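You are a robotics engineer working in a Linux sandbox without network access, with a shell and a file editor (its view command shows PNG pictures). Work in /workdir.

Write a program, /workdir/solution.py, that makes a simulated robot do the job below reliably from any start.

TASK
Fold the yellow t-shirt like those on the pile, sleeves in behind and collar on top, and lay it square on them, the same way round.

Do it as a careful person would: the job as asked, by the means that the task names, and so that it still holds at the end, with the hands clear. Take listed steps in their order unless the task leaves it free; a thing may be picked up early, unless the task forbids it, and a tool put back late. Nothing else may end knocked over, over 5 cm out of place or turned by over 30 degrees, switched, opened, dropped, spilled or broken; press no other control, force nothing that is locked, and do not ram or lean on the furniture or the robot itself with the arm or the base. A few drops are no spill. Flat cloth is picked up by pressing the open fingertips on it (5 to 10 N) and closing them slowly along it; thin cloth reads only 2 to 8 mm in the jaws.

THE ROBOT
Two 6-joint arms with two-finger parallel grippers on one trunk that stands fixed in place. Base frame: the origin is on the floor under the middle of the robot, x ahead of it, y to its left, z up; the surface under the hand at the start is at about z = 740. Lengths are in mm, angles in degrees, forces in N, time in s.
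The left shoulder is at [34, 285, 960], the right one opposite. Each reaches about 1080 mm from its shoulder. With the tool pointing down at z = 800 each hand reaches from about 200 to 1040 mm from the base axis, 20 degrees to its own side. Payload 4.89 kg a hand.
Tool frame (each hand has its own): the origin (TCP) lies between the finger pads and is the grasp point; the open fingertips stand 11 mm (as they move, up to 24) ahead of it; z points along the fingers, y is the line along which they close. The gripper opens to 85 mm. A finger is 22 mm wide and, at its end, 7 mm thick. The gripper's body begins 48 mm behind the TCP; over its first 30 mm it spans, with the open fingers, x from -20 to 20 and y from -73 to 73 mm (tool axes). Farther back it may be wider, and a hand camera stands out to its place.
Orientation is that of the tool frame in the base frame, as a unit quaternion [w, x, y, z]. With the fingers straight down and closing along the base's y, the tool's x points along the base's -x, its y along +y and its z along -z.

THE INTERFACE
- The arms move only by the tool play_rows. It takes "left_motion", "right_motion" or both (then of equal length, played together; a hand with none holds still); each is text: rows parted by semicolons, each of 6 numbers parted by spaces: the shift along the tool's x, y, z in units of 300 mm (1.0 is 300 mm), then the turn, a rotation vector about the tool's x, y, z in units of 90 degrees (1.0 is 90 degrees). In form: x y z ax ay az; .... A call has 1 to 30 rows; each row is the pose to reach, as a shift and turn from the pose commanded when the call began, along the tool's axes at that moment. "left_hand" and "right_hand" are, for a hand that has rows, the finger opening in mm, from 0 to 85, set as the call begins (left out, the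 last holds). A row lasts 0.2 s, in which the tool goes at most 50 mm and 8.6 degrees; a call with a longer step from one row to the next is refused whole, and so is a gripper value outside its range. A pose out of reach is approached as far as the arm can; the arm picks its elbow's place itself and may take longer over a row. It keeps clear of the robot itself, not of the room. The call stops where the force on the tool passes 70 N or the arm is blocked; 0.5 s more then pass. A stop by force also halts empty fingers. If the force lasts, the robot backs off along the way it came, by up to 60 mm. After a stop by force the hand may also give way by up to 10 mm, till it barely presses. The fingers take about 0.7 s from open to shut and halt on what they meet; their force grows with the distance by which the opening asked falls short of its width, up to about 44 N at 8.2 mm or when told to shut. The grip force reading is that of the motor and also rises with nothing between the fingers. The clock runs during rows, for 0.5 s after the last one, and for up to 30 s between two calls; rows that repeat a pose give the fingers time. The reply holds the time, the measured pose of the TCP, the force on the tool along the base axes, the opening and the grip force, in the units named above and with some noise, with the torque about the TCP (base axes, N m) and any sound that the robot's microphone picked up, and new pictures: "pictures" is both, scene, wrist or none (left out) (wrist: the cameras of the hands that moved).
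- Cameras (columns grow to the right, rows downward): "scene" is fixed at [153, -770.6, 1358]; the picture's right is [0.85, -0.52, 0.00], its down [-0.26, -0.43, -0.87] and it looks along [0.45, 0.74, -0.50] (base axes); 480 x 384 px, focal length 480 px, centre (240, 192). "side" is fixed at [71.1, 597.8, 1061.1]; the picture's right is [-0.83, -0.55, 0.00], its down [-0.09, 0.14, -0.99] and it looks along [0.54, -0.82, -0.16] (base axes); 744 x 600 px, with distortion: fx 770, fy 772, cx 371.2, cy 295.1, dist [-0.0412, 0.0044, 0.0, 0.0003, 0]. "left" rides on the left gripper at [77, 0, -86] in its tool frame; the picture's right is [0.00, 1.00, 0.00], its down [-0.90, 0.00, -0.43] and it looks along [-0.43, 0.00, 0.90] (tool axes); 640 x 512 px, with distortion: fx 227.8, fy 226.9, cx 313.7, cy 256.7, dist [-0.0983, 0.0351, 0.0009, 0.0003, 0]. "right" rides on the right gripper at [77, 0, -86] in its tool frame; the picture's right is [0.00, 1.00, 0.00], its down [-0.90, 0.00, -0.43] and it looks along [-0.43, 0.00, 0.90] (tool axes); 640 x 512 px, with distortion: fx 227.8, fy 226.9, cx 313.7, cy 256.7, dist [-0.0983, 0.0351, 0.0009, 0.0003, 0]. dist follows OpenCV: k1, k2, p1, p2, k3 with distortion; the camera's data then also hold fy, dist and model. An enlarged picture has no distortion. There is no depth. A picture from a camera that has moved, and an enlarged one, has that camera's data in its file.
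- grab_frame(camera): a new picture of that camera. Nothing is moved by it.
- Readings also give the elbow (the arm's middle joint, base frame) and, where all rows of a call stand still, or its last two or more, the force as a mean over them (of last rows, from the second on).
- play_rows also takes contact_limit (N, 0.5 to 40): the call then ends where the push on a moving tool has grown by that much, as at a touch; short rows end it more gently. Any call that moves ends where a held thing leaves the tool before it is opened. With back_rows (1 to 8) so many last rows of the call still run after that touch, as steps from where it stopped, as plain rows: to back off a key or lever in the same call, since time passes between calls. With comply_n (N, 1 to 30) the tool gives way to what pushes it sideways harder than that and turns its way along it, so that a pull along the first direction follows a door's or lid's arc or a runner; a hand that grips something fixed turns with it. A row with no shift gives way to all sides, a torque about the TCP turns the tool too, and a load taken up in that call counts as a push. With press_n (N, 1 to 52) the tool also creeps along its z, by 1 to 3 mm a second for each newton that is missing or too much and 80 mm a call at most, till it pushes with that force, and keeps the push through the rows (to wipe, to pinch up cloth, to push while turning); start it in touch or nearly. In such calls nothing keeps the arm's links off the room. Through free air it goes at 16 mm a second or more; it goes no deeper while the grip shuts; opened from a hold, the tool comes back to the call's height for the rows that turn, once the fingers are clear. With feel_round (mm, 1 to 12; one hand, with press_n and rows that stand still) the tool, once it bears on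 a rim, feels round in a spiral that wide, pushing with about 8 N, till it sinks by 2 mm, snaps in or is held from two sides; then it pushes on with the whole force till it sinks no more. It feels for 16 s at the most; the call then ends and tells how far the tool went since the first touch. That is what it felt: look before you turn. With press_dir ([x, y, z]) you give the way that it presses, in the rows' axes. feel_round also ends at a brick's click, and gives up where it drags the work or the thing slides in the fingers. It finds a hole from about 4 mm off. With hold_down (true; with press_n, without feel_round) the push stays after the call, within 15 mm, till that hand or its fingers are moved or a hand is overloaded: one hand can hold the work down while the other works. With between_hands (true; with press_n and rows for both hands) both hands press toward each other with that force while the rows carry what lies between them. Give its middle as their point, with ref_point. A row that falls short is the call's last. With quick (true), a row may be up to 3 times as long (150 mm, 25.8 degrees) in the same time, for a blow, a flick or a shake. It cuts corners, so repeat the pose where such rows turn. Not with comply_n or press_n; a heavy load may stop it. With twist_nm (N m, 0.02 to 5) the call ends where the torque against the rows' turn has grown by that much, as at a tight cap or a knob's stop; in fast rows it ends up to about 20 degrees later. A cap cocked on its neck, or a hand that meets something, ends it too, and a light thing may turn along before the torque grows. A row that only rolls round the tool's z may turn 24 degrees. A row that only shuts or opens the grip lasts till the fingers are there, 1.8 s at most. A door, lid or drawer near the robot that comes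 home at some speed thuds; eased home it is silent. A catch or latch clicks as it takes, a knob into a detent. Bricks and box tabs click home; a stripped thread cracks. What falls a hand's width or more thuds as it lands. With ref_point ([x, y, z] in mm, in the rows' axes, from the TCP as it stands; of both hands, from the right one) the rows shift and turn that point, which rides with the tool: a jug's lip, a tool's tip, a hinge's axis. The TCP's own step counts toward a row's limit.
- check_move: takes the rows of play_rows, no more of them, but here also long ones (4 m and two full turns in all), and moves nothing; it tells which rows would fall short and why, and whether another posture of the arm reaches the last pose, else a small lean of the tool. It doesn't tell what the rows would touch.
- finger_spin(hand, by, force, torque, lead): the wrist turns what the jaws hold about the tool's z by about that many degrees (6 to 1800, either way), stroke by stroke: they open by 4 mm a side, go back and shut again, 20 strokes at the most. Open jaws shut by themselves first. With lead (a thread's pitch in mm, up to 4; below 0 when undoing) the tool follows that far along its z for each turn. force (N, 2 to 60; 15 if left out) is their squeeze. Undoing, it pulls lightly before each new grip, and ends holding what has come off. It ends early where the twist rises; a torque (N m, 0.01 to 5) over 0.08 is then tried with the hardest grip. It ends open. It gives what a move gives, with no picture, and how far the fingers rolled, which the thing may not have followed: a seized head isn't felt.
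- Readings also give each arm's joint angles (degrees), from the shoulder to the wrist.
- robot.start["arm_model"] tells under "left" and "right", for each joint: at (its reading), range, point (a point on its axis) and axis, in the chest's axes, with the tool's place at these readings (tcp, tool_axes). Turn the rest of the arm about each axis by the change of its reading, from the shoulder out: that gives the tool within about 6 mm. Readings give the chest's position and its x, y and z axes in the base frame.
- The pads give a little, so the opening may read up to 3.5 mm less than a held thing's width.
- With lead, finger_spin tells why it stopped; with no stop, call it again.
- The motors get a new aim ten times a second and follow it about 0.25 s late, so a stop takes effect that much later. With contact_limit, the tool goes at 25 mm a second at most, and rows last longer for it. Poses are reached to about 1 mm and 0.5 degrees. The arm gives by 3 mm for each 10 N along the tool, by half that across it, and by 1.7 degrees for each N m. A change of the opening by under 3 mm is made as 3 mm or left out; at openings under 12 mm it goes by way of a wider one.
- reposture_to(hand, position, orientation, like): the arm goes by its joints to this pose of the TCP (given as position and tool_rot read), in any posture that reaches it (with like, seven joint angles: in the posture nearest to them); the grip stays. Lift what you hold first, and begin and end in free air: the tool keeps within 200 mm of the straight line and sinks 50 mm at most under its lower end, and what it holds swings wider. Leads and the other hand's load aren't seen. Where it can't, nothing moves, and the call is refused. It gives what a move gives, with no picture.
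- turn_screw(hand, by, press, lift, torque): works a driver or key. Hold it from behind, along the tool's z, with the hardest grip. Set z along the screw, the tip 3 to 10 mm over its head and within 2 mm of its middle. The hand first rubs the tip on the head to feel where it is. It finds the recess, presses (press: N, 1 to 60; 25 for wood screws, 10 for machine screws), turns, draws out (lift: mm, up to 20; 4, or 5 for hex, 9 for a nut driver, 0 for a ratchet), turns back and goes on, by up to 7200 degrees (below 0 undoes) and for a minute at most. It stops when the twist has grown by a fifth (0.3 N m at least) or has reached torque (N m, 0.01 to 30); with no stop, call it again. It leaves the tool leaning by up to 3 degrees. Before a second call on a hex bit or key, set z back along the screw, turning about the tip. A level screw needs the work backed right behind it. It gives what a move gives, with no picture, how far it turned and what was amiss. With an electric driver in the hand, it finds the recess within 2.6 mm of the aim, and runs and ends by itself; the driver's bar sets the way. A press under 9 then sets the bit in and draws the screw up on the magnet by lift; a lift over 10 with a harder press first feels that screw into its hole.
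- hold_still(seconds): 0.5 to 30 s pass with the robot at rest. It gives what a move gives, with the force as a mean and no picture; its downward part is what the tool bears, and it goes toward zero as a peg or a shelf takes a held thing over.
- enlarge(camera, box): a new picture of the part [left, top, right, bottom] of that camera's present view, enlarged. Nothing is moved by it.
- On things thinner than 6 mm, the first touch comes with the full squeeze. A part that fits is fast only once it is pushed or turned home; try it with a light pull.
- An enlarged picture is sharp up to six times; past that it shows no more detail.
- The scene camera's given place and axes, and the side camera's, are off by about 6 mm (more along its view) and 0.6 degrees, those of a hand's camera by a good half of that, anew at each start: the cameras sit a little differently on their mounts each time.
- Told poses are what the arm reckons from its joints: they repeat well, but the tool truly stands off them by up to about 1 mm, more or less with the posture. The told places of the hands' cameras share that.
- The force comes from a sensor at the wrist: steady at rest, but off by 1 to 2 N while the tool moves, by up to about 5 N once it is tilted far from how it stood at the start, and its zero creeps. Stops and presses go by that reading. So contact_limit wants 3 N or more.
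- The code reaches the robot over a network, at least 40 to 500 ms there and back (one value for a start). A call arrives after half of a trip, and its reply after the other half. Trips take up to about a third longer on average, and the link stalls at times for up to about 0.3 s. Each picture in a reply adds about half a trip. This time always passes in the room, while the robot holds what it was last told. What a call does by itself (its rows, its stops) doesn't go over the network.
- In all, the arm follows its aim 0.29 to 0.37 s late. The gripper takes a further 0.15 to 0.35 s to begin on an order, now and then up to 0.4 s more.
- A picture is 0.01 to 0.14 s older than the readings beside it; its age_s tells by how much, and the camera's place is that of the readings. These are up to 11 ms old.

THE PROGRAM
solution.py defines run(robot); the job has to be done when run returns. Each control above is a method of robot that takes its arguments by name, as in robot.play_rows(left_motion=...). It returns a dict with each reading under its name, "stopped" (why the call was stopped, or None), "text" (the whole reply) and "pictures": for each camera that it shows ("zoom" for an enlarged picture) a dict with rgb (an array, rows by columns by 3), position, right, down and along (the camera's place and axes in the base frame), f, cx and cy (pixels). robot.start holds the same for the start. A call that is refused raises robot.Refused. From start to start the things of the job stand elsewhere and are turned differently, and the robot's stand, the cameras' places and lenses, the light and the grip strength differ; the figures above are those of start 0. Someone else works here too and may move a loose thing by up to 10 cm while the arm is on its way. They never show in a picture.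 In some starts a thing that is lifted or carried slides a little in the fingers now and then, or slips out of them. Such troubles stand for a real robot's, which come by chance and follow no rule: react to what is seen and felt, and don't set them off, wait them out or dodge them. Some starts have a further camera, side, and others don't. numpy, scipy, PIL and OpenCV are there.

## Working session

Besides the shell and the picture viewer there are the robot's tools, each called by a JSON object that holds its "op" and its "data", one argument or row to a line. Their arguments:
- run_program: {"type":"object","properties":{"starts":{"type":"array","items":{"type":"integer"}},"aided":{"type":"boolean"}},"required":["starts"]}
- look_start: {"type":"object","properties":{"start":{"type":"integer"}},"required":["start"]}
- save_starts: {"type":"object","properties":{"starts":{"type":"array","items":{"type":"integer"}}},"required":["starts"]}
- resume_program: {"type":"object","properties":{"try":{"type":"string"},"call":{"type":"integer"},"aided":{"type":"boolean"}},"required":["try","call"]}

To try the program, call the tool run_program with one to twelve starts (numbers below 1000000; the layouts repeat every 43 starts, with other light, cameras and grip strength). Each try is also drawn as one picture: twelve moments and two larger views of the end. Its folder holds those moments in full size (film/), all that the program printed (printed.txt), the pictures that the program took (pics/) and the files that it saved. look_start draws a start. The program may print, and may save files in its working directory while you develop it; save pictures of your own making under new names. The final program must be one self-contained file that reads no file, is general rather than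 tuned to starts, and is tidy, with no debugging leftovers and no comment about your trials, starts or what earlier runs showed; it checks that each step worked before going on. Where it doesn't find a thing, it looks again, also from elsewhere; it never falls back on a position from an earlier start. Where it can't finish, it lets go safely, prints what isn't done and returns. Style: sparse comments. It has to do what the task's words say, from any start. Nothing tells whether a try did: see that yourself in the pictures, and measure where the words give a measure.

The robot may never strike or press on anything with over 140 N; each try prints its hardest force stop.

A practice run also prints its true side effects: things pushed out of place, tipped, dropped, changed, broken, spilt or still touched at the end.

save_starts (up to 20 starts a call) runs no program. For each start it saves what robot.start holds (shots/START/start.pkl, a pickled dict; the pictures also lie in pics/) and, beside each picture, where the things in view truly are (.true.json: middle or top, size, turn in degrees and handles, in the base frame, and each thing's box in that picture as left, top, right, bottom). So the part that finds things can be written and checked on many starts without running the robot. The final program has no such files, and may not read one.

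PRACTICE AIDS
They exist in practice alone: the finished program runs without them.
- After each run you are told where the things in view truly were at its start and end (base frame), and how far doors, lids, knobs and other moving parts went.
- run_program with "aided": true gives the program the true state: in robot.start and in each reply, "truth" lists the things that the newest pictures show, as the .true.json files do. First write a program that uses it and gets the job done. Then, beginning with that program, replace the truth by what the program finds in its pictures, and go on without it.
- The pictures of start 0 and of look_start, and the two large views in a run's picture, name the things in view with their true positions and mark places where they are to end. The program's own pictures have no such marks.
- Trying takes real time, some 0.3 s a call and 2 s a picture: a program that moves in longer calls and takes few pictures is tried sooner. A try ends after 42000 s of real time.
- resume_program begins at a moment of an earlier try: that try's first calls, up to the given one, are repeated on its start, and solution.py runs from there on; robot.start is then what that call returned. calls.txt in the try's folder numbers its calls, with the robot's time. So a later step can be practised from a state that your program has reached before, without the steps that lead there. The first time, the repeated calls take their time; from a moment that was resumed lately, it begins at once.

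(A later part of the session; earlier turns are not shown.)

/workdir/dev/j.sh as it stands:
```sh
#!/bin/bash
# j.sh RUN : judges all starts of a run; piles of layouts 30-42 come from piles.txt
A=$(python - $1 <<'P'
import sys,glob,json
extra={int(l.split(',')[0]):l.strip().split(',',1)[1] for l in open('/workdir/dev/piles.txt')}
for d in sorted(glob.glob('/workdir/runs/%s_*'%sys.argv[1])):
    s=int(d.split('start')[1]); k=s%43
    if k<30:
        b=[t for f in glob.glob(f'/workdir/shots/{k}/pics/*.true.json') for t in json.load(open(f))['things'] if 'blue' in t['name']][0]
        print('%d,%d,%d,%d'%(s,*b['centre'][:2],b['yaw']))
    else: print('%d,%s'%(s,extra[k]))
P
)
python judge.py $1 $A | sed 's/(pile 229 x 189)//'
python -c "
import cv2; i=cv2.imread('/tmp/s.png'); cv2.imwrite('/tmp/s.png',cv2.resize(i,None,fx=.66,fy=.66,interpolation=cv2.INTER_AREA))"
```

{"op": "run_program", "data": {
  "starts": [21513,21518,21520,21521,21522,21523,21524,21525,21527,21528,21529,21530]
}}

```text
start 21513: the program ran to its end; ended at 131 s after 49 calls; force stops 0; side effects: none; picture: runs/026_start21513/film.png
truly, at the start (base frame, mm): yellow t-shirt middle [524.0, -53.0, 742.0], its own corners (two of the hem, then the upper outer ends) [[271.0, -184.0, 742.0], [319.0, 145.0, 742.0], [674.0, 180.0, 743.0], [601.0, -319.0, 743.0]], the middle of its top edge [724.0, -83.0, 742.0], 100% lying open; folded blue t-shirt middle [455.0, -407.0, 771.0], turned -75.0 degrees; folded grey t-shirt middle [465.0, -399.0, 750.0], turned -78.0 degrees
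truly, at the end (base frame, mm): yellow t-shirt middle [442.0, -408.0, 793.0], its own corners (two of the hem, then the upper outer ends) [[511.0, -320.0, 790.0], [544.0, -474.0, 789.0], [466.0, -353.0, 793.0], [489.0, -435.0, 792.0]], the middle of its top edge [562.0, -378.0, 783.0], 31% lying open; folded blue t-shirt middle [455.0, -407.0, 771.0], turned -75.0 degrees; folded grey t-shirt middle [465.0, -399.0, 750.0], turned -78.0 degrees

start 21518: the program ran to its end; ended at 129 s after 48 calls; force stops 0; side effects: none; picture: runs/026_start21518/film.png
truly, at the start (base frame, mm): yellow t-shirt middle [621.0, 43.0, 742.0], its own corners (two of the hem, then the upper outer ends) [[430.0, -170.0, 742.0], [359.0, 156.0, 742.0], [679.0, 313.0, 743.0], [787.0, -179.0, 743.0]], the middle of its top edge [819.0, 86.0, 742.0], 100% lying open; folded blue t-shirt middle [568.0, -432.0, 771.0], turned -64.0 degrees; folded grey t-shirt middle [575.0, -423.0, 750.0], turned -67.0 degrees
truly, at the end (base frame, mm): yellow t-shirt middle [560.0, -437.0, 793.0], its own corners (two of the hem, then the upper outer ends) [[631.0, -372.0, 788.0], [664.0, -444.0, 788.0], [575.0, -380.0, 792.0], [607.0, -467.0, 796.0]], the middle of its top edge [663.0, -377.0, 783.0], 29% lying open; folded blue t-shirt middle [568.0, -432.0, 771.0], turned -64.0 degrees; folded grey t-shirt middle [575.0, -423.0, 750.0], turned -67.0 degrees

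start 21520: the program ran to its end; ended at 150 s after 49 calls; force stops 0; side effects: none; picture: runs/026_start21520/film.png
truly, at the start (base frame, mm): yellow t-shirt middle [593.0, -4.0, 742.0], its own corners (two of the hem, then the upper outer ends) [[394.0, -208.0, 742.0], [336.0, 120.0, 742.0], [662.0, 265.0, 743.0], [750.0, -232.0, 743.0]], the middle of its top edge [793.0, 32.0, 742.0], 100% lying open; folded blue t-shirt middle [509.0, -400.0, 771.0], turned -89.0 degrees; folded grey t-shirt middle [522.0, -393.0, 750.0], turned -91.0 degrees
truly, at the end (base frame, mm): yellow t-shirt middle [493.0, -399.0, 793.0], its own corners (two of the hem, then the upper outer ends) [[589.0, -357.0, 786.0], [579.0, -429.0, 789.0], [529.0, -345.0, 791.0], [526.0, -439.0, 798.0]], the middle of its top edge [612.0, -389.0, 783.0], 28% lying open; folded blue t-shirt middle [509.0, -400.0, 771.0], turned -89.0 degrees; folded grey t-shirt middle [522.0, -393.0, 750.0], turned -91.0 degrees

start 21521: the program ran to its end; ended at 155 s after 49 calls; force stops 0; side effects: none; picture: runs/026_start21521/film.png
truly, at the start (base frame, mm): yellow t-shirt middle [600.0, -8.0, 742.0], its own corners (two of the hem, then the upper outer ends) [[334.0, -111.0, 742.0], [417.0, 211.0, 742.0], [774.0, 208.0, 743.0], [648.0, -281.0, 743.0]], the middle of its top edge [797.0, -58.0, 742.0], 100% lying open; folded blue t-shirt middle [402.0, -502.0, 771.0], turned -101.0 degrees; folded grey t-shirt middle [411.0, -505.0, 750.0], turned -104.0 degrees
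truly, at the end (base frame, mm): yellow t-shirt middle [387.0, -496.0, 794.0], its own corners (two of the hem, then the upper outer ends) [[490.0, -453.0, 785.0], [449.0, -546.0, 787.0], [439.0, -476.0, 787.0], [433.0, -531.0, 800.0]], the middle of its top edge [505.0, -520.0, 783.0], 31% lying open; folded blue t-shirt middle [402.0, -502.0, 771.0], turned -101.0 degrees; folded grey t-shirt middle [411.0, -505.0, 750.0], turned -104.0 degrees

start 21522: the program ran to its end; ended at 149 s after 51 calls; force stops 0; side effects: none; picture: runs/026_start21522/film.png
truly, at the start (base frame, mm): yellow t-shirt middle [624.0, 218.0, 742.0], its own corners (two of the hem, then the upper outer ends) [[468.0, -20.0, 742.0], [348.0, 290.0, 742.0], [641.0, 495.0, 743.0], [822.0, 24.0, 743.0]], the middle of its top edge [813.0, 291.0, 742.0], 100% lying open; folded blue t-shirt middle [616.0, -327.0, 771.0], turned -93.0 degrees; folded grey t-shirt middle [626.0, -329.0, 750.0], turned -95.0 degrees
truly, at the end (base frame, mm): yellow t-shirt middle [600.0, -327.0, 795.0], its own corners (two of the hem, then the upper outer ends) [[696.0, -292.0, 791.0], [692.0, -364.0, 789.0], [629.0, -274.0, 791.0], [633.0, -379.0, 807.0]], the middle of its top edge [718.0, -337.0, 783.0], 27% lying open; folded blue t-shirt middle [616.0, -327.0, 771.0], turned -93.0 degrees; folded grey t-shirt middle [626.0, -329.0, 750.0], turned -95.0 degrees

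start 21523: the program ran to its end; ended at 137 s after 49 calls; force stops 0; side effects: none; picture: runs/026_start21523/film.png
truly, at the start (base frame, mm): yellow t-shirt middle [553.0, 45.0, 742.0], its own corners (two of the hem, then the upper outer ends) [[346.0, -151.0, 742.0], [301.0, 179.0, 742.0], [633.0, 310.0, 743.0], [700.0, -190.0, 743.0]], the middle of its top edge [754.0, 72.0, 742.0], 100% lying open; folded blue t-shirt middle [456.0, -339.0, 771.0], turned -67.0 degrees; folded grey t-shirt middle [463.0, -335.0, 750.0], turned -69.0 degrees
truly, at the end (base frame, mm): yellow t-shirt middle [438.0, -342.0, 794.0], its own corners (two of the hem, then the upper outer ends) [[482.0, -267.0, 791.0], [540.0, -354.0, 784.0], [452.0, -284.0, 797.0], [496.0, -365.0, 807.0]], the middle of its top edge [549.0, -289.0, 783.0], 30% lying open; folded blue t-shirt middle [456.0, -339.0, 771.0], turned -67.0 degrees; folded grey t-shirt middle [463.0, -335.0, 750.0], turned -69.0 degrees

start 21524: the program ran to its end; ended at 149 s after 50 calls; force stops 0; side effects: none; picture: runs/026_start21524/film.png
truly, at the start (base frame, mm): yellow t-shirt middle [667.0, 120.0, 742.0], its own corners (two of the hem, then the upper outer ends) [[500.0, -111.0, 742.0], [395.0, 205.0, 742.0], [697.0, 395.0, 743.0], [855.0, -84.0, 743.0]], the middle of its top edge [860.0, 183.0, 742.0], 100% lying open; folded blue t-shirt middle [579.0, -401.0, 771.0], turned -91.0 degrees; folded grey t-shirt middle [590.0, -398.0, 750.0], turned -93.0 degrees
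truly, at the end (base frame, mm): yellow t-shirt middle [564.0, -400.0, 794.0], its own corners (two of the hem, then the upper outer ends) [[658.0, -360.0, 785.0], [658.0, -437.0, 786.0], [593.0, -344.0, 794.0], [594.0, -454.0, 796.0]], the middle of its top edge [684.0, -403.0, 783.0], 28% lying open; folded blue t-shirt middle [579.0, -401.0, 771.0], turned -91.0 degrees; folded grey t-shirt middle [590.0, -398.0, 750.0], turned -93.0 degrees

start 21525: the program ran to its end; ended at 157 s after 49 calls; force stops 0; side effects: none; picture: runs/026_start21525/film.png
truly, at the start (base frame, mm): yellow t-shirt middle [584.0, 30.0, 742.0], its own corners (two of the hem, then the upper outer ends) [[419.0, -202.0, 742.0], [311.0, 113.0, 742.0], [612.0, 306.0, 743.0], [774.0, -172.0, 743.0]], the middle of its top edge [776.0, 96.0, 742.0], 100% lying open; folded blue t-shirt middle [584.0, -426.0, 771.0], turned -99.0 degrees; folded grey t-shirt middle [594.0, -428.0, 750.0], turned -101.0 degrees
truly, at the end (base frame, mm): yellow t-shirt middle [569.0, -425.0, 793.0], its own corners (two of the hem, then the upper outer ends) [[647.0, -410.0, 787.0], [644.0, -483.0, 785.0], [622.0, -381.0, 794.0], [609.0, -477.0, 803.0]], the middle of its top edge [694.0, -443.0, 783.0], 30% lying open; folded blue t-shirt middle [584.0, -426.0, 771.0], turned -99.0 degrees; folded grey t-shirt middle [594.0, -428.0, 750.0], turned -101.0 degrees

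start 21527: the program ran to its end; ended at 134 s after 47 calls; force stops 0; side effects: none; picture: runs/026_start21527/film.png
truly, at the start (base frame, mm): yellow t-shirt middle [625.0, 42.0, 742.0], its own corners (two of the hem, then the upper outer ends) [[355.0, -51.0, 742.0], [451.0, 268.0, 742.0], [808.0, 250.0, 743.0], [662.0, -233.0, 743.0]], the middle of its top edge [819.0, -17.0, 742.0], 100% lying open; folded blue t-shirt middle [622.0, -362.0, 771.0], turned -76.0 degrees; folded grey t-shirt middle [632.0, -350.0, 750.0], turned -78.0 degrees
truly, at the end (base frame, mm): yellow t-shirt middle [612.0, -360.0, 793.0], its own corners (two of the hem, then the upper outer ends) [[672.0, -264.0, 786.0], [710.0, -380.0, 788.0], [641.0, -308.0, 788.0], [665.0, -388.0, 799.0]], the middle of its top edge [733.0, -338.0, 783.0], 31% lying open; folded blue t-shirt middle [622.0, -362.0, 771.0], turned -76.0 degrees; folded grey t-shirt middle [632.0, -350.0, 750.0], turned -78.0 degrees

start 21528: the program ran to its end; ended at 130 s after 49 calls; force stops 0; side effects: none; picture: runs/026_start21528/film.png
truly, at the start (base frame, mm): yellow t-shirt middle [625.0, -3.0, 742.0], its own corners (two of the hem, then the upper outer ends) [[449.0, -227.0, 742.0], [356.0, 93.0, 742.0], [665.0, 272.0, 743.0], [806.0, -213.0, 743.0]], the middle of its top edge [820.0, 54.0, 742.0], 100% lying open; folded blue t-shirt middle [411.0, -460.0, 771.0], turned -91.0 degrees; folded grey t-shirt middle [424.0, -454.0, 750.0], turned -93.0 degrees
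truly, at the end (base frame, mm): yellow t-shirt middle [397.0, -452.0, 793.0], its own corners (two of the hem, then the upper outer ends) [[491.0, -388.0, 788.0], [491.0, -506.0, 790.0], [428.0, -411.0, 792.0], [441.0, -486.0, 793.0]], the middle of its top edge [512.0, -448.0, 783.0], 29% lying open; folded blue t-shirt middle [411.0, -460.0, 771.0], turned -91.0 degrees; folded grey t-shirt middle [424.0, -454.0, 750.0], turned -93.0 degrees

start 21529: the program ran to its end; ended at 144 s after 48 calls; force stops 0; side effects: none; picture: runs/026_start21529/film.png
truly, at the start (base frame, mm): yellow t-shirt middle [603.0, -46.0, 742.0], its own corners (two of the hem, then the upper outer ends) [[444.0, -284.0, 742.0], [327.0, 28.0, 742.0], [621.0, 230.0, 743.0], [799.0, -242.0, 743.0]], the middle of its top edge [792.0, 25.0, 742.0], 100% lying open; folded blue t-shirt middle [565.0, -503.0, 771.0], turned -61.0 degrees; folded grey t-shirt middle [571.0, -498.0, 750.0], turned -63.0 degrees
truly, at the end (base frame, mm): yellow t-shirt middle [554.0, -512.0, 794.0], its own corners (two of the hem, then the upper outer ends) [[617.0, -438.0, 786.0], [646.0, -505.0, 786.0], [559.0, -452.0, 797.0], [607.0, -534.0, 803.0]], the middle of its top edge [658.0, -454.0, 783.0], 29% lying open; folded blue t-shirt middle [565.0, -503.0, 771.0], turned -61.0 degrees; folded grey t-shirt middle [571.0, -498.0, 750.0], turned -63.0 degrees

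start 21530: the program ran to its end; ended at 167 s after 51 calls; force stops 0; side effects: none; picture: runs/026_start21530/film.png
truly, at the start (base frame, mm): yellow t-shirt middle [553.0, 132.0, 742.0], its own corners (two of the hem, then the upper outer ends) [[293.0, 14.0, 742.0], [358.0, 341.0, 742.0], [714.0, 357.0, 743.0], [616.0, -138.0, 743.0]], the middle of its top edge [751.0, 93.0, 742.0], 100% lying open; folded blue t-shirt middle [453.0, -339.0, 771.0], turned -101.0 degrees; folded grey t-shirt middle [463.0, -342.0, 750.0], turned -104.0 degrees
truly, at the end (base frame, mm): yellow t-shirt middle [440.0, -339.0, 793.0], its own corners (two of the hem, then the upper outer ends) [[535.0, -320.0, 794.0], [522.0, -401.0, 789.0], [483.0, -296.0, 791.0], [471.0, -393.0, 798.0]], the middle of its top edge [555.0, -361.0, 783.0], 29% lying open; folded blue t-shirt middle [453.0, -339.0, 771.0], turned -101.0 degrees; folded grey t-shirt middle [463.0, -342.0, 750.0], turned -104.0 degrees
```

```bash
cd /workdir/dev; bash j.sh 026
```

```text
21513 size 234 x 207   edges off: fold +5 collar +4 right +12 left +8  turn -4.2  collar off middle -1  sticks out 6 
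21518 size 227 x 189   edges off: fold -2 collar +0 right +1 left -1  turn -0.5  collar off middle +3  sticks out 3 
21520 size 232 x 184   edges off: fold +5 collar -2 right -6 left +2  turn +0.1  collar off middle -1  sticks out 3 
21521 size 232 x 201   edges off: fold +7 collar -3 right +3 left +9  turn -0.3  collar off middle +4  sticks out 4 
21522 size 229 x 183   edges off: fold +3 collar -4 right -1 left -2  turn +0.8  collar off middle +2  sticks out 3 
21523 size 235 x 194   edges off: fold +9 collar +1 right -3 left +9  turn +1.9  collar off middle -6  sticks out 4 
21524 size 227 x 182   edges off: fold +1 collar -3 right -5 left -3  turn +0.2  collar off middle +4  sticks out 3 
21525 size 236 x 189   edges off: fold +5 collar +3 right +1 left -0  turn -1.2  collar off middle +1  sticks out 4 
21527 size 238 x 202   edges off: fold +2 collar +7 right +2 left +11  turn +1.3  collar off middle +2  sticks out 6 
21528 size 228 x 194   edges off: fold +2 collar -5 right -7 left +13  turn +3.2  collar off middle +3  sticks out 5 
21529 size 231 x 192   edges off: fold +2 collar +1 right +5 left -2  turn -0.6  collar off middle +9  sticks out 3 
21530 size 230 x 187   edges off: fold +2 collar -1 right +1 left -2  turn +0.1  collar off middle +2  sticks out 4 
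```

View /tmp/s.png

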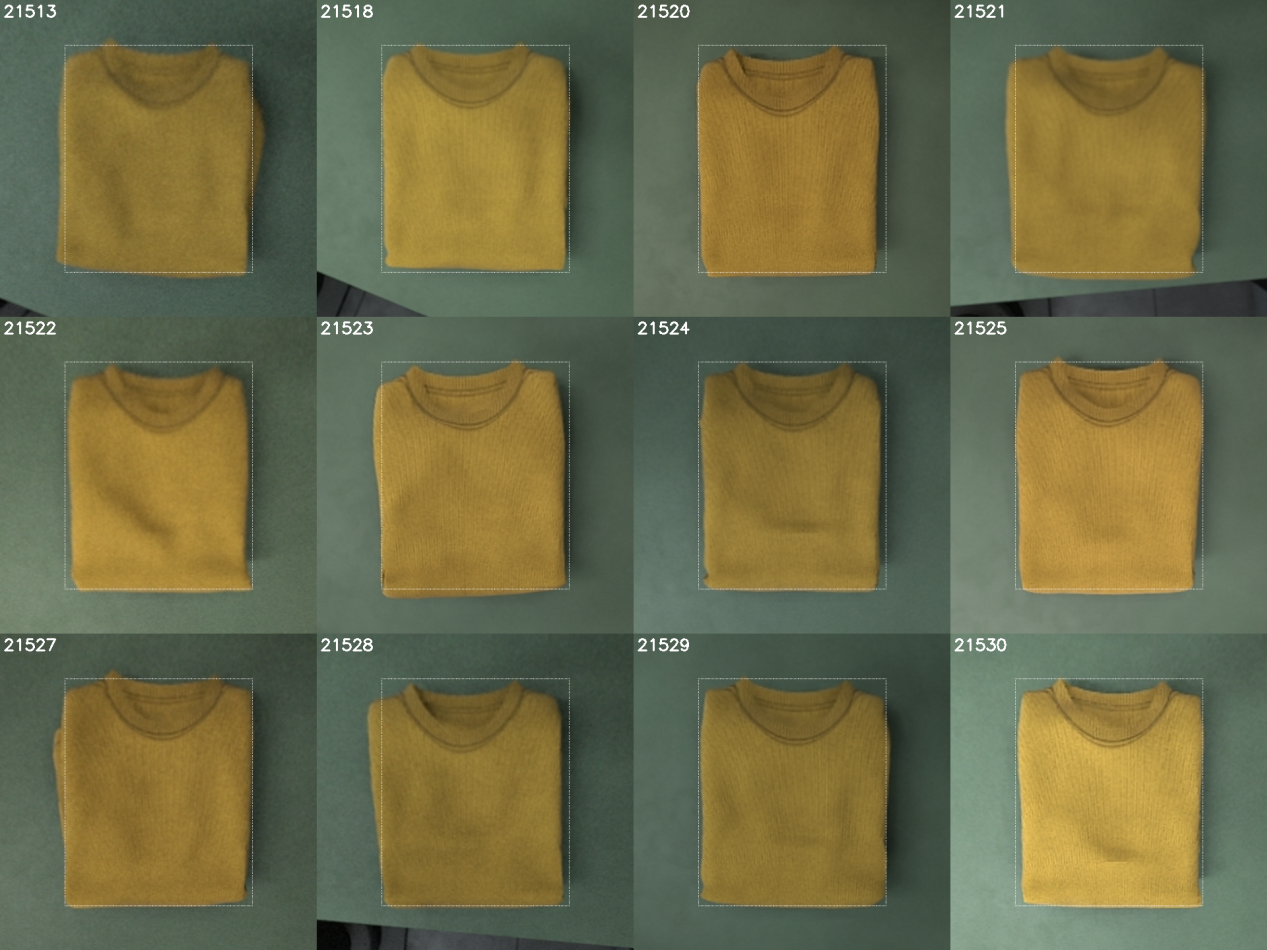

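{"op": "run_program", "data": {
  "starts": [21531,21532,21533,21534,21535,21536,21537,21539,21540,21541,30126,30138]
}}

```text
start 21531: the program ran to its end; ended at 138 s after 49 calls; force stops 0; side effects: none; picture: runs/027_start21531/film.png
truly, at the start (base frame, mm): yellow t-shirt middle [633.0, 162.0, 742.0], its own corners (two of the hem, then the upper outer ends) [[477.0, -77.0, 742.0], [357.0, 234.0, 742.0], [650.0, 438.0, 743.0], [831.0, -33.0, 743.0]], the middle of its top edge [822.0, 234.0, 742.0], 100% lying open; folded blue t-shirt middle [696.0, -293.0, 771.0], turned -82.0 degrees; folded grey t-shirt middle [706.0, -286.0, 750.0], turned -84.0 degrees
truly, at the end (base frame, mm): yellow t-shirt middle [687.0, -300.0, 793.0], its own corners (two of the hem, then the upper outer ends) [[776.0, -251.0, 788.0], [783.0, -315.0, 789.0], [712.0, -244.0, 790.0], [727.0, -344.0, 797.0]], the middle of its top edge [806.0, -291.0, 783.0], 28% lying open; folded blue t-shirt middle [696.0, -293.0, 771.0], turned -82.0 degrees; folded grey t-shirt middle [706.0, -286.0, 750.0], turned -84.0 degrees

start 21532: the program ran to its end; ended at 141 s after 49 calls; force stops 0; side effects: none; picture: runs/027_start21532/film.png
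truly, at the start (base frame, mm): yellow t-shirt middle [638.0, -118.0, 742.0], its own corners (two of the hem, then the upper outer ends) [[355.0, -157.0, 742.0], [511.0, 137.0, 742.0], [857.0, 51.0, 743.0], [621.0, -395.0, 743.0]], the middle of its top edge [817.0, -213.0, 742.0], 100% lying open; folded blue t-shirt middle [520.0, -533.0, 771.0], turned -61.0 degrees; folded grey t-shirt middle [525.0, -528.0, 750.0], turned -64.0 degrees
truly, at the end (base frame, mm): yellow t-shirt middle [509.0, -540.0, 793.0], its own corners (two of the hem, then the upper outer ends) [[564.0, -457.0, 789.0], [610.0, -522.0, 792.0], [504.0, -489.0, 790.0], [559.0, -565.0, 795.0]], the middle of its top edge [616.0, -488.0, 783.0], 29% lying open; folded blue t-shirt middle [520.0, -533.0, 771.0], turned -61.0 degrees; folded grey t-shirt middle [525.0, -528.0, 750.0], turned -64.0 degrees

start 21533: the program ran to its end; ended at 143 s after 49 calls; force stops 0; side effects: none; picture: runs/027_start21533/film.png
truly, at the start (base frame, mm): yellow t-shirt middle [661.0, 133.0, 742.0], its own corners (two of the hem, then the upper outer ends) [[391.0, 40.0, 742.0], [486.0, 359.0, 742.0], [842.0, 342.0, 743.0], [699.0, -141.0, 743.0]], the middle of its top edge [855.0, 75.0, 742.0], 100% lying open; folded blue t-shirt middle [571.0, -326.0, 771.0], turned -68.0 degrees; folded grey t-shirt middle [580.0, -314.0, 750.0], turned -71.0 degrees
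truly, at the end (base frame, mm): yellow t-shirt middle [562.0, -322.0, 793.0], its own corners (two of the hem, then the upper outer ends) [[614.0, -224.0, 786.0], [677.0, -370.0, 791.0], [594.0, -281.0, 791.0], [613.0, -332.0, 799.0]], the middle of its top edge [671.0, -274.0, 783.0], 32% lying open; folded blue t-shirt middle [571.0, -326.0, 771.0], turned -68.0 degrees; folded grey t-shirt middle [580.0, -314.0, 750.0], turned -71.0 degrees

start 21534: the program ran to its end; ended at 142 s after 48 calls; force stops 0; side effects: none; picture: runs/027_start21534/film.png
truly, at the start (base frame, mm): yellow t-shirt middle [627.0, -182.0, 742.0], its own corners (two of the hem, then the upper outer ends) [[389.0, -340.0, 742.0], [401.0, -7.0, 742.0], [751.0, 65.0, 743.0], [732.0, -439.0, 743.0]], the middle of its top edge [829.0, -190.0, 742.0], 100% lying open; folded blue t-shirt middle [498.0, -571.0, 771.0], turned -65.0 degrees; folded grey t-shirt middle [504.0, -567.0, 750.0], turned -67.0 degrees
truly, at the end (base frame, mm): yellow t-shirt middle [485.0, -579.0, 794.0], its own corners (two of the hem, then the upper outer ends) [[540.0, -495.0, 786.0], [589.0, -577.0, 790.0], [505.0, -522.0, 800.0], [528.0, -598.0, 803.0]], the middle of its top edge [594.0, -530.0, 783.0], 30% lying open; folded blue t-shirt middle [498.0, -571.0, 771.0], turned -65.0 degrees; folded grey t-shirt middle [504.0, -567.0, 750.0], turned -67.0 degrees

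start 21535: the program ran to its end; ended at 140 s after 50 calls; force stops 0; side effects: none; picture: runs/027_start21535/film.png
truly, at the start (base frame, mm): yellow t-shirt middle [630.0, -31.0, 742.0], its own corners (two of the hem, then the upper outer ends) [[365.0, -137.0, 742.0], [445.0, 186.0, 742.0], [802.0, 186.0, 743.0], [680.0, -304.0, 743.0]], the middle of its top edge [827.0, -80.0, 742.0], 100% lying open; folded blue t-shirt middle [615.0, -518.0, 771.0], turned -66.0 degrees; folded grey t-shirt middle [623.0, -512.0, 750.0], turned -69.0 degrees
truly, at the end (base frame, mm): yellow t-shirt middle [608.0, -522.0, 793.0], its own corners (two of the hem, then the upper outer ends) [[669.0, -440.0, 786.0], [703.0, -522.0, 786.0], [631.0, -462.0, 791.0], [660.0, -550.0, 795.0]], the middle of its top edge [719.0, -474.0, 783.0], 30% lying open; folded blue t-shirt middle [615.0, -518.0, 771.0], turned -66.0 degrees; folded grey t-shirt middle [623.0, -512.0, 750.0], turned -69.0 degrees

start 21536: the program ran to its end; ended at 144 s after 50 calls; force stops 0; side effects: none; picture: runs/027_start21536/film.png
truly, at the start (base frame, mm): yellow t-shirt middle [496.0, -64.0, 742.0], its own corners (two of the hem, then the upper outer ends) [[319.0, -288.0, 742.0], [228.0, 32.0, 742.0], [537.0, 210.0, 743.0], [676.0, -275.0, 743.0]], the middle of its top edge [691.0, -8.0, 742.0], 100% lying open; folded blue t-shirt middle [496.0, -484.0, 771.0], turned -68.0 degrees; folded grey t-shirt middle [504.0, -474.0, 750.0], turned -71.0 degrees
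truly, at the end (base frame, mm): yellow t-shirt middle [485.0, -490.0, 794.0], its own corners (two of the hem, then the upper outer ends) [[554.0, -425.0, 786.0], [579.0, -496.0, 786.0], [515.0, -428.0, 798.0], [538.0, -523.0, 804.0]], the middle of its top edge [592.0, -439.0, 783.0], 29% lying open; folded blue t-shirt middle [496.0, -484.0, 771.0], turned -68.0 degrees; folded grey t-shirt middle [504.0, -474.0, 750.0], turned -71.0 degrees

start 21537: the program ran to its end; ended at 143 s after 49 calls; force stops 0; side effects: none; picture: runs/027_start21537/film.png
truly, at the start (base frame, mm): yellow t-shirt middle [548.0, 81.0, 742.0], its own corners (two of the hem, then the upper outer ends) [[293.0, -47.0, 742.0], [346.0, 282.0, 742.0], [698.0, 312.0, 742.0], [622.0, -186.0, 743.0]], the middle of its top edge [748.0, 50.0, 742.0], 100% lying open; folded blue t-shirt middle [398.0, -342.0, 771.0], turned -111.0 degrees; folded grey t-shirt middle [407.0, -339.0, 750.0], turned -113.0 degrees
truly, at the end (base frame, mm): yellow t-shirt middle [384.0, -331.0, 795.0], its own corners (two of the hem, then the upper outer ends) [[479.0, -324.0, 787.0], [454.0, -410.0, 786.0], [435.0, -301.0, 799.0], [405.0, -386.0, 795.0]], the middle of its top edge [497.0, -365.0, 783.0], 29% lying open; folded blue t-shirt middle [398.0, -342.0, 771.0], turned -111.0 degrees; folded grey t-shirt middle [407.0, -339.0, 750.0], turned -113.0 degrees

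start 21539: the program ran to its end; ended at 136 s after 49 calls; force stops 0; side effects: none; picture: runs/027_start21539/film.png
truly, at the start (base frame, mm): yellow t-shirt middle [586.0, -80.0, 742.0], its own corners (two of the hem, then the upper outer ends) [[306.0, -133.0, 742.0], [446.0, 169.0, 742.0], [796.0, 101.0, 743.0], [584.0, -357.0, 743.0]], the middle of its top edge [770.0, -165.0, 742.0], 100% lying open; folded blue t-shirt middle [477.0, -550.0, 771.0], turned -85.0 degrees; folded grey t-shirt middle [489.0, -540.0, 750.0], turned -88.0 degrees
truly, at the end (base frame, mm): yellow t-shirt middle [466.0, -553.0, 795.0], its own corners (two of the hem, then the upper outer ends) [[554.0, -494.0, 786.0], [564.0, -581.0, 789.0], [490.0, -503.0, 797.0], [509.0, -598.0, 797.0]], the middle of its top edge [583.0, -550.0, 783.0], 28% lying open; folded blue t-shirt middle [477.0, -550.0, 771.0], turned -85.0 degrees; folded grey t-shirt middle [489.0, -540.0, 750.0], turned -88.0 degrees

start 21540: the program ran to its end; ended at 144 s after 49 calls; force stops 0; side effects: none; picture: runs/027_start21540/film.png
truly, at the start (base frame, mm): yellow t-shirt middle [530.0, -42.0, 742.0], its own corners (two of the hem, then the upper outer ends) [[304.0, -216.0, 742.0], [293.0, 117.0, 742.0], [636.0, 214.0, 743.0], [652.0, -290.0, 743.0]], the middle of its top edge [732.0, -35.0, 742.0], 100% lying open; folded blue t-shirt middle [543.0, -496.0, 771.0], turned -110.0 degrees; folded grey t-shirt middle [552.0, -491.0, 750.0], turned -112.0 degrees
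truly, at the end (base frame, mm): yellow t-shirt middle [531.0, -491.0, 795.0], its own corners (two of the hem, then the upper outer ends) [[624.0, -476.0, 786.0], [582.0, -561.0, 787.0], [580.0, -460.0, 794.0], [570.0, -545.0, 798.0]], the middle of its top edge [649.0, -535.0, 783.0], 30% lying open; folded blue t-shirt middle [543.0, -496.0, 771.0], turned -110.0 degrees; folded grey t-shirt middle [552.0, -491.0, 750.0], turned -112.0 degrees

start 21541: the program ran to its end; ended at 142 s after 49 calls; force stops 0; side effects: none; picture: runs/027_start21541/film.png
truly, at the start (base frame, mm): yellow t-shirt middle [547.0, 69.0, 742.0], its own corners (two of the hem, then the upper outer ends) [[275.0, -21.0, 742.0], [375.0, 297.0, 742.0], [731.0, 275.0, 743.0], [580.0, -206.0, 743.0]], the middle of its top edge [740.0, 8.0, 742.0], 100% lying open; folded blue t-shirt middle [458.0, -467.0, 771.0], turned -88.0 degrees; folded grey t-shirt middle [470.0, -459.0, 750.0], turned -91.0 degrees
truly, at the end (base frame, mm): yellow t-shirt middle [447.0, -469.0, 794.0], its own corners (two of the hem, then the upper outer ends) [[537.0, -434.0, 789.0], [542.0, -508.0, 790.0], [478.0, -416.0, 791.0], [479.0, -516.0, 797.0]], the middle of its top edge [564.0, -466.0, 783.0], 28% lying open; folded blue t-shirt middle [458.0, -467.0, 771.0], turned -88.0 degrees; folded grey t-shirt middle [470.0, -459.0, 750.0], turned -91.0 degrees

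start 30126: the program ran to its end; ended at 162 s after 56 calls; force stops 0; side effects: none; picture: runs/027_start30126/film.png
truly, at the start (base frame, mm): yellow t-shirt middle [588.0, -32.0, 742.0], its own corners (two of the hem, then the upper outer ends) [[364.0, -209.0, 742.0], [348.0, 124.0, 742.0], [690.0, 226.0, 743.0], [714.0, -278.0, 743.0]], the middle of its top edge [790.0, -22.0, 742.0], 100% lying open; folded blue t-shirt middle [648.0, -449.0, 771.0], turned -116.0 degrees; folded grey t-shirt middle [657.0, -445.0, 750.0], turned -119.0 degrees
truly, at the end (base frame, mm): yellow t-shirt middle [639.0, -438.0, 795.0], its own corners (two of the hem, then the upper outer ends) [[731.0, -437.0, 789.0], [692.0, -509.0, 785.0], [678.0, -421.0, 795.0], [681.0, -481.0, 802.0]], the middle of its top edge [743.0, -495.0, 783.0], 30% lying open; folded blue t-shirt middle [648.0, -449.0, 771.0], turned -116.0 degrees; folded grey t-shirt middle [657.0, -445.0, 750.0], turned -119.0 degrees

start 30138: the program ran to its end; ended at 157 s after 49 calls; force stops 0; side effects: none; picture: runs/027_start30138/film.png
truly, at the start (base frame, mm): yellow t-shirt middle [686.0, -101.0, 742.0], its own corners (two of the hem, then the upper outer ends) [[505.0, -322.0, 742.0], [419.0, 0.0, 742.0], [732.0, 173.0, 743.0], [862.0, -315.0, 743.0]], the middle of its top edge [882.0, -48.0, 742.0], 100% lying open; folded blue t-shirt middle [635.0, -582.0, 771.0], turned -72.0 degrees; folded grey t-shirt middle [643.0, -576.0, 750.0], turned -74.0 degrees
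truly, at the end (base frame, mm): yellow t-shirt middle [622.0, -586.0, 795.0], its own corners (two of the hem, then the upper outer ends) [[688.0, -519.0, 786.0], [711.0, -601.0, 786.0], [643.0, -522.0, 799.0], [689.0, -607.0, 805.0]], the middle of its top edge [737.0, -546.0, 783.0], 29% lying open; folded blue t-shirt middle [634.0, -582.0, 771.0], turned -72.0 degrees; folded grey t-shirt middle [643.0, -576.0, 750.0], turned -74.0 degrees
```

```bash
cd /workdir/dev; printf '31,696,-293,-82\n32,520,-533,-61\n33,571,-326,-68\n34,498,-571,-65\n35,615,-518,-66\n36,496,-484,-68\n37,398,-342,-111\n39,477,-550,-85\n40,543,-496,-110\n41,458,-467,-88\n' >> piles.txt; bash j.sh 027; cmp main.py ../solution.py && cmp ../solution.py ../runs/027_start30138/solution.py && cmp ../solution.py ../runs/026_start21513/solution.py && echo same; grep -nE "truth|open\(|imwrite|pickle|print\(|SLANT0|ONE\[" ../solution.py; cat ../runs/02[67]_*/printed.txt | wc -c; for d in ../runs/02[67]_*; do echo -n "$(ls $d/pics/*_right.png | wc -l) "; done
```

```text
21531 size 226 x 189   edges off: fold -3 collar +1 right +8 left -8  turn -1.4  collar off middle +3  sticks out 6 
21532 size 227 x 191   edges off: fold -0 collar -1 right +3 left -1  turn -0.4  collar off middle -1  sticks out 3 
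21533 size 231 x 211   edges off: fold -0 collar +2 right +3 left +19  turn -1.1  collar off middle -0  sticks out 7 
21534 size 230 x 197   edges off: fold +4 collar -3 right +5 left +3  turn +1.2  collar off middle +6  sticks out 7 
21535 size 232 x 196   edges off: fold +2 collar +4 right +7 left +0  turn -1.8  collar off middle +7  sticks out 6 
21536 size 234 x 193   edges off: fold +3 collar +1 right +4 left +0  turn -1.1  collar off middle +4  sticks out 4 
21537 size 231 x 190   edges off: fold +6 collar -3 right -8 left +9  turn +0.8  collar off middle -9  sticks out 3 
21539 size 227 x 188   edges off: fold -1 collar -0 right +4 left -5  turn -1.6  collar off middle +1  sticks out 3 
21540 size 237 x 190   edges off: fold +3 collar +5 right -1 left +2  turn +0.1  collar off middle +0  sticks out 5 
21541 size 227 x 186   edges off: fold +1 collar -1 right +3 left -3  turn -1.9  collar off middle -2  sticks out 3 
30126 size 228 x 191   edges off: fold +1 collar -2 right -3 left +6  turn -1.0  collar off middle -0  sticks out 3 
30138 size 235 x 190   edges off: fold +4 collar +1 right -1 left +3  turn +2.6  collar off middle +4  sticks out 5 
same
864:            print('Not done: %s (%s).' % (', '.join(name for name, _ in steps[number:]), why))
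0
21 20 21 20 22 21 22 21 20 21 21 21 21 21 21 21 20 22 21 21 21 21 23 21 
```

View /tmp/s.png

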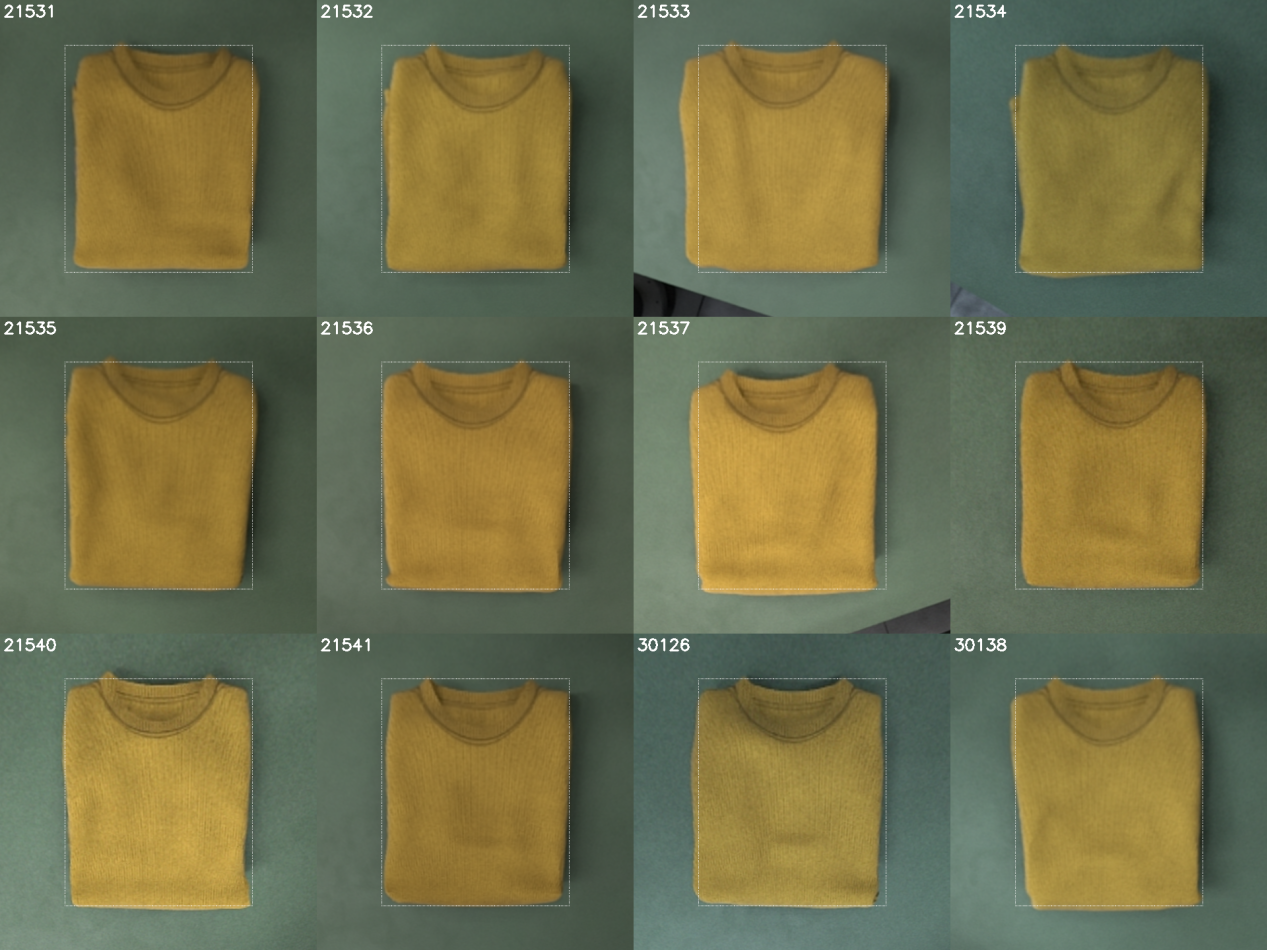

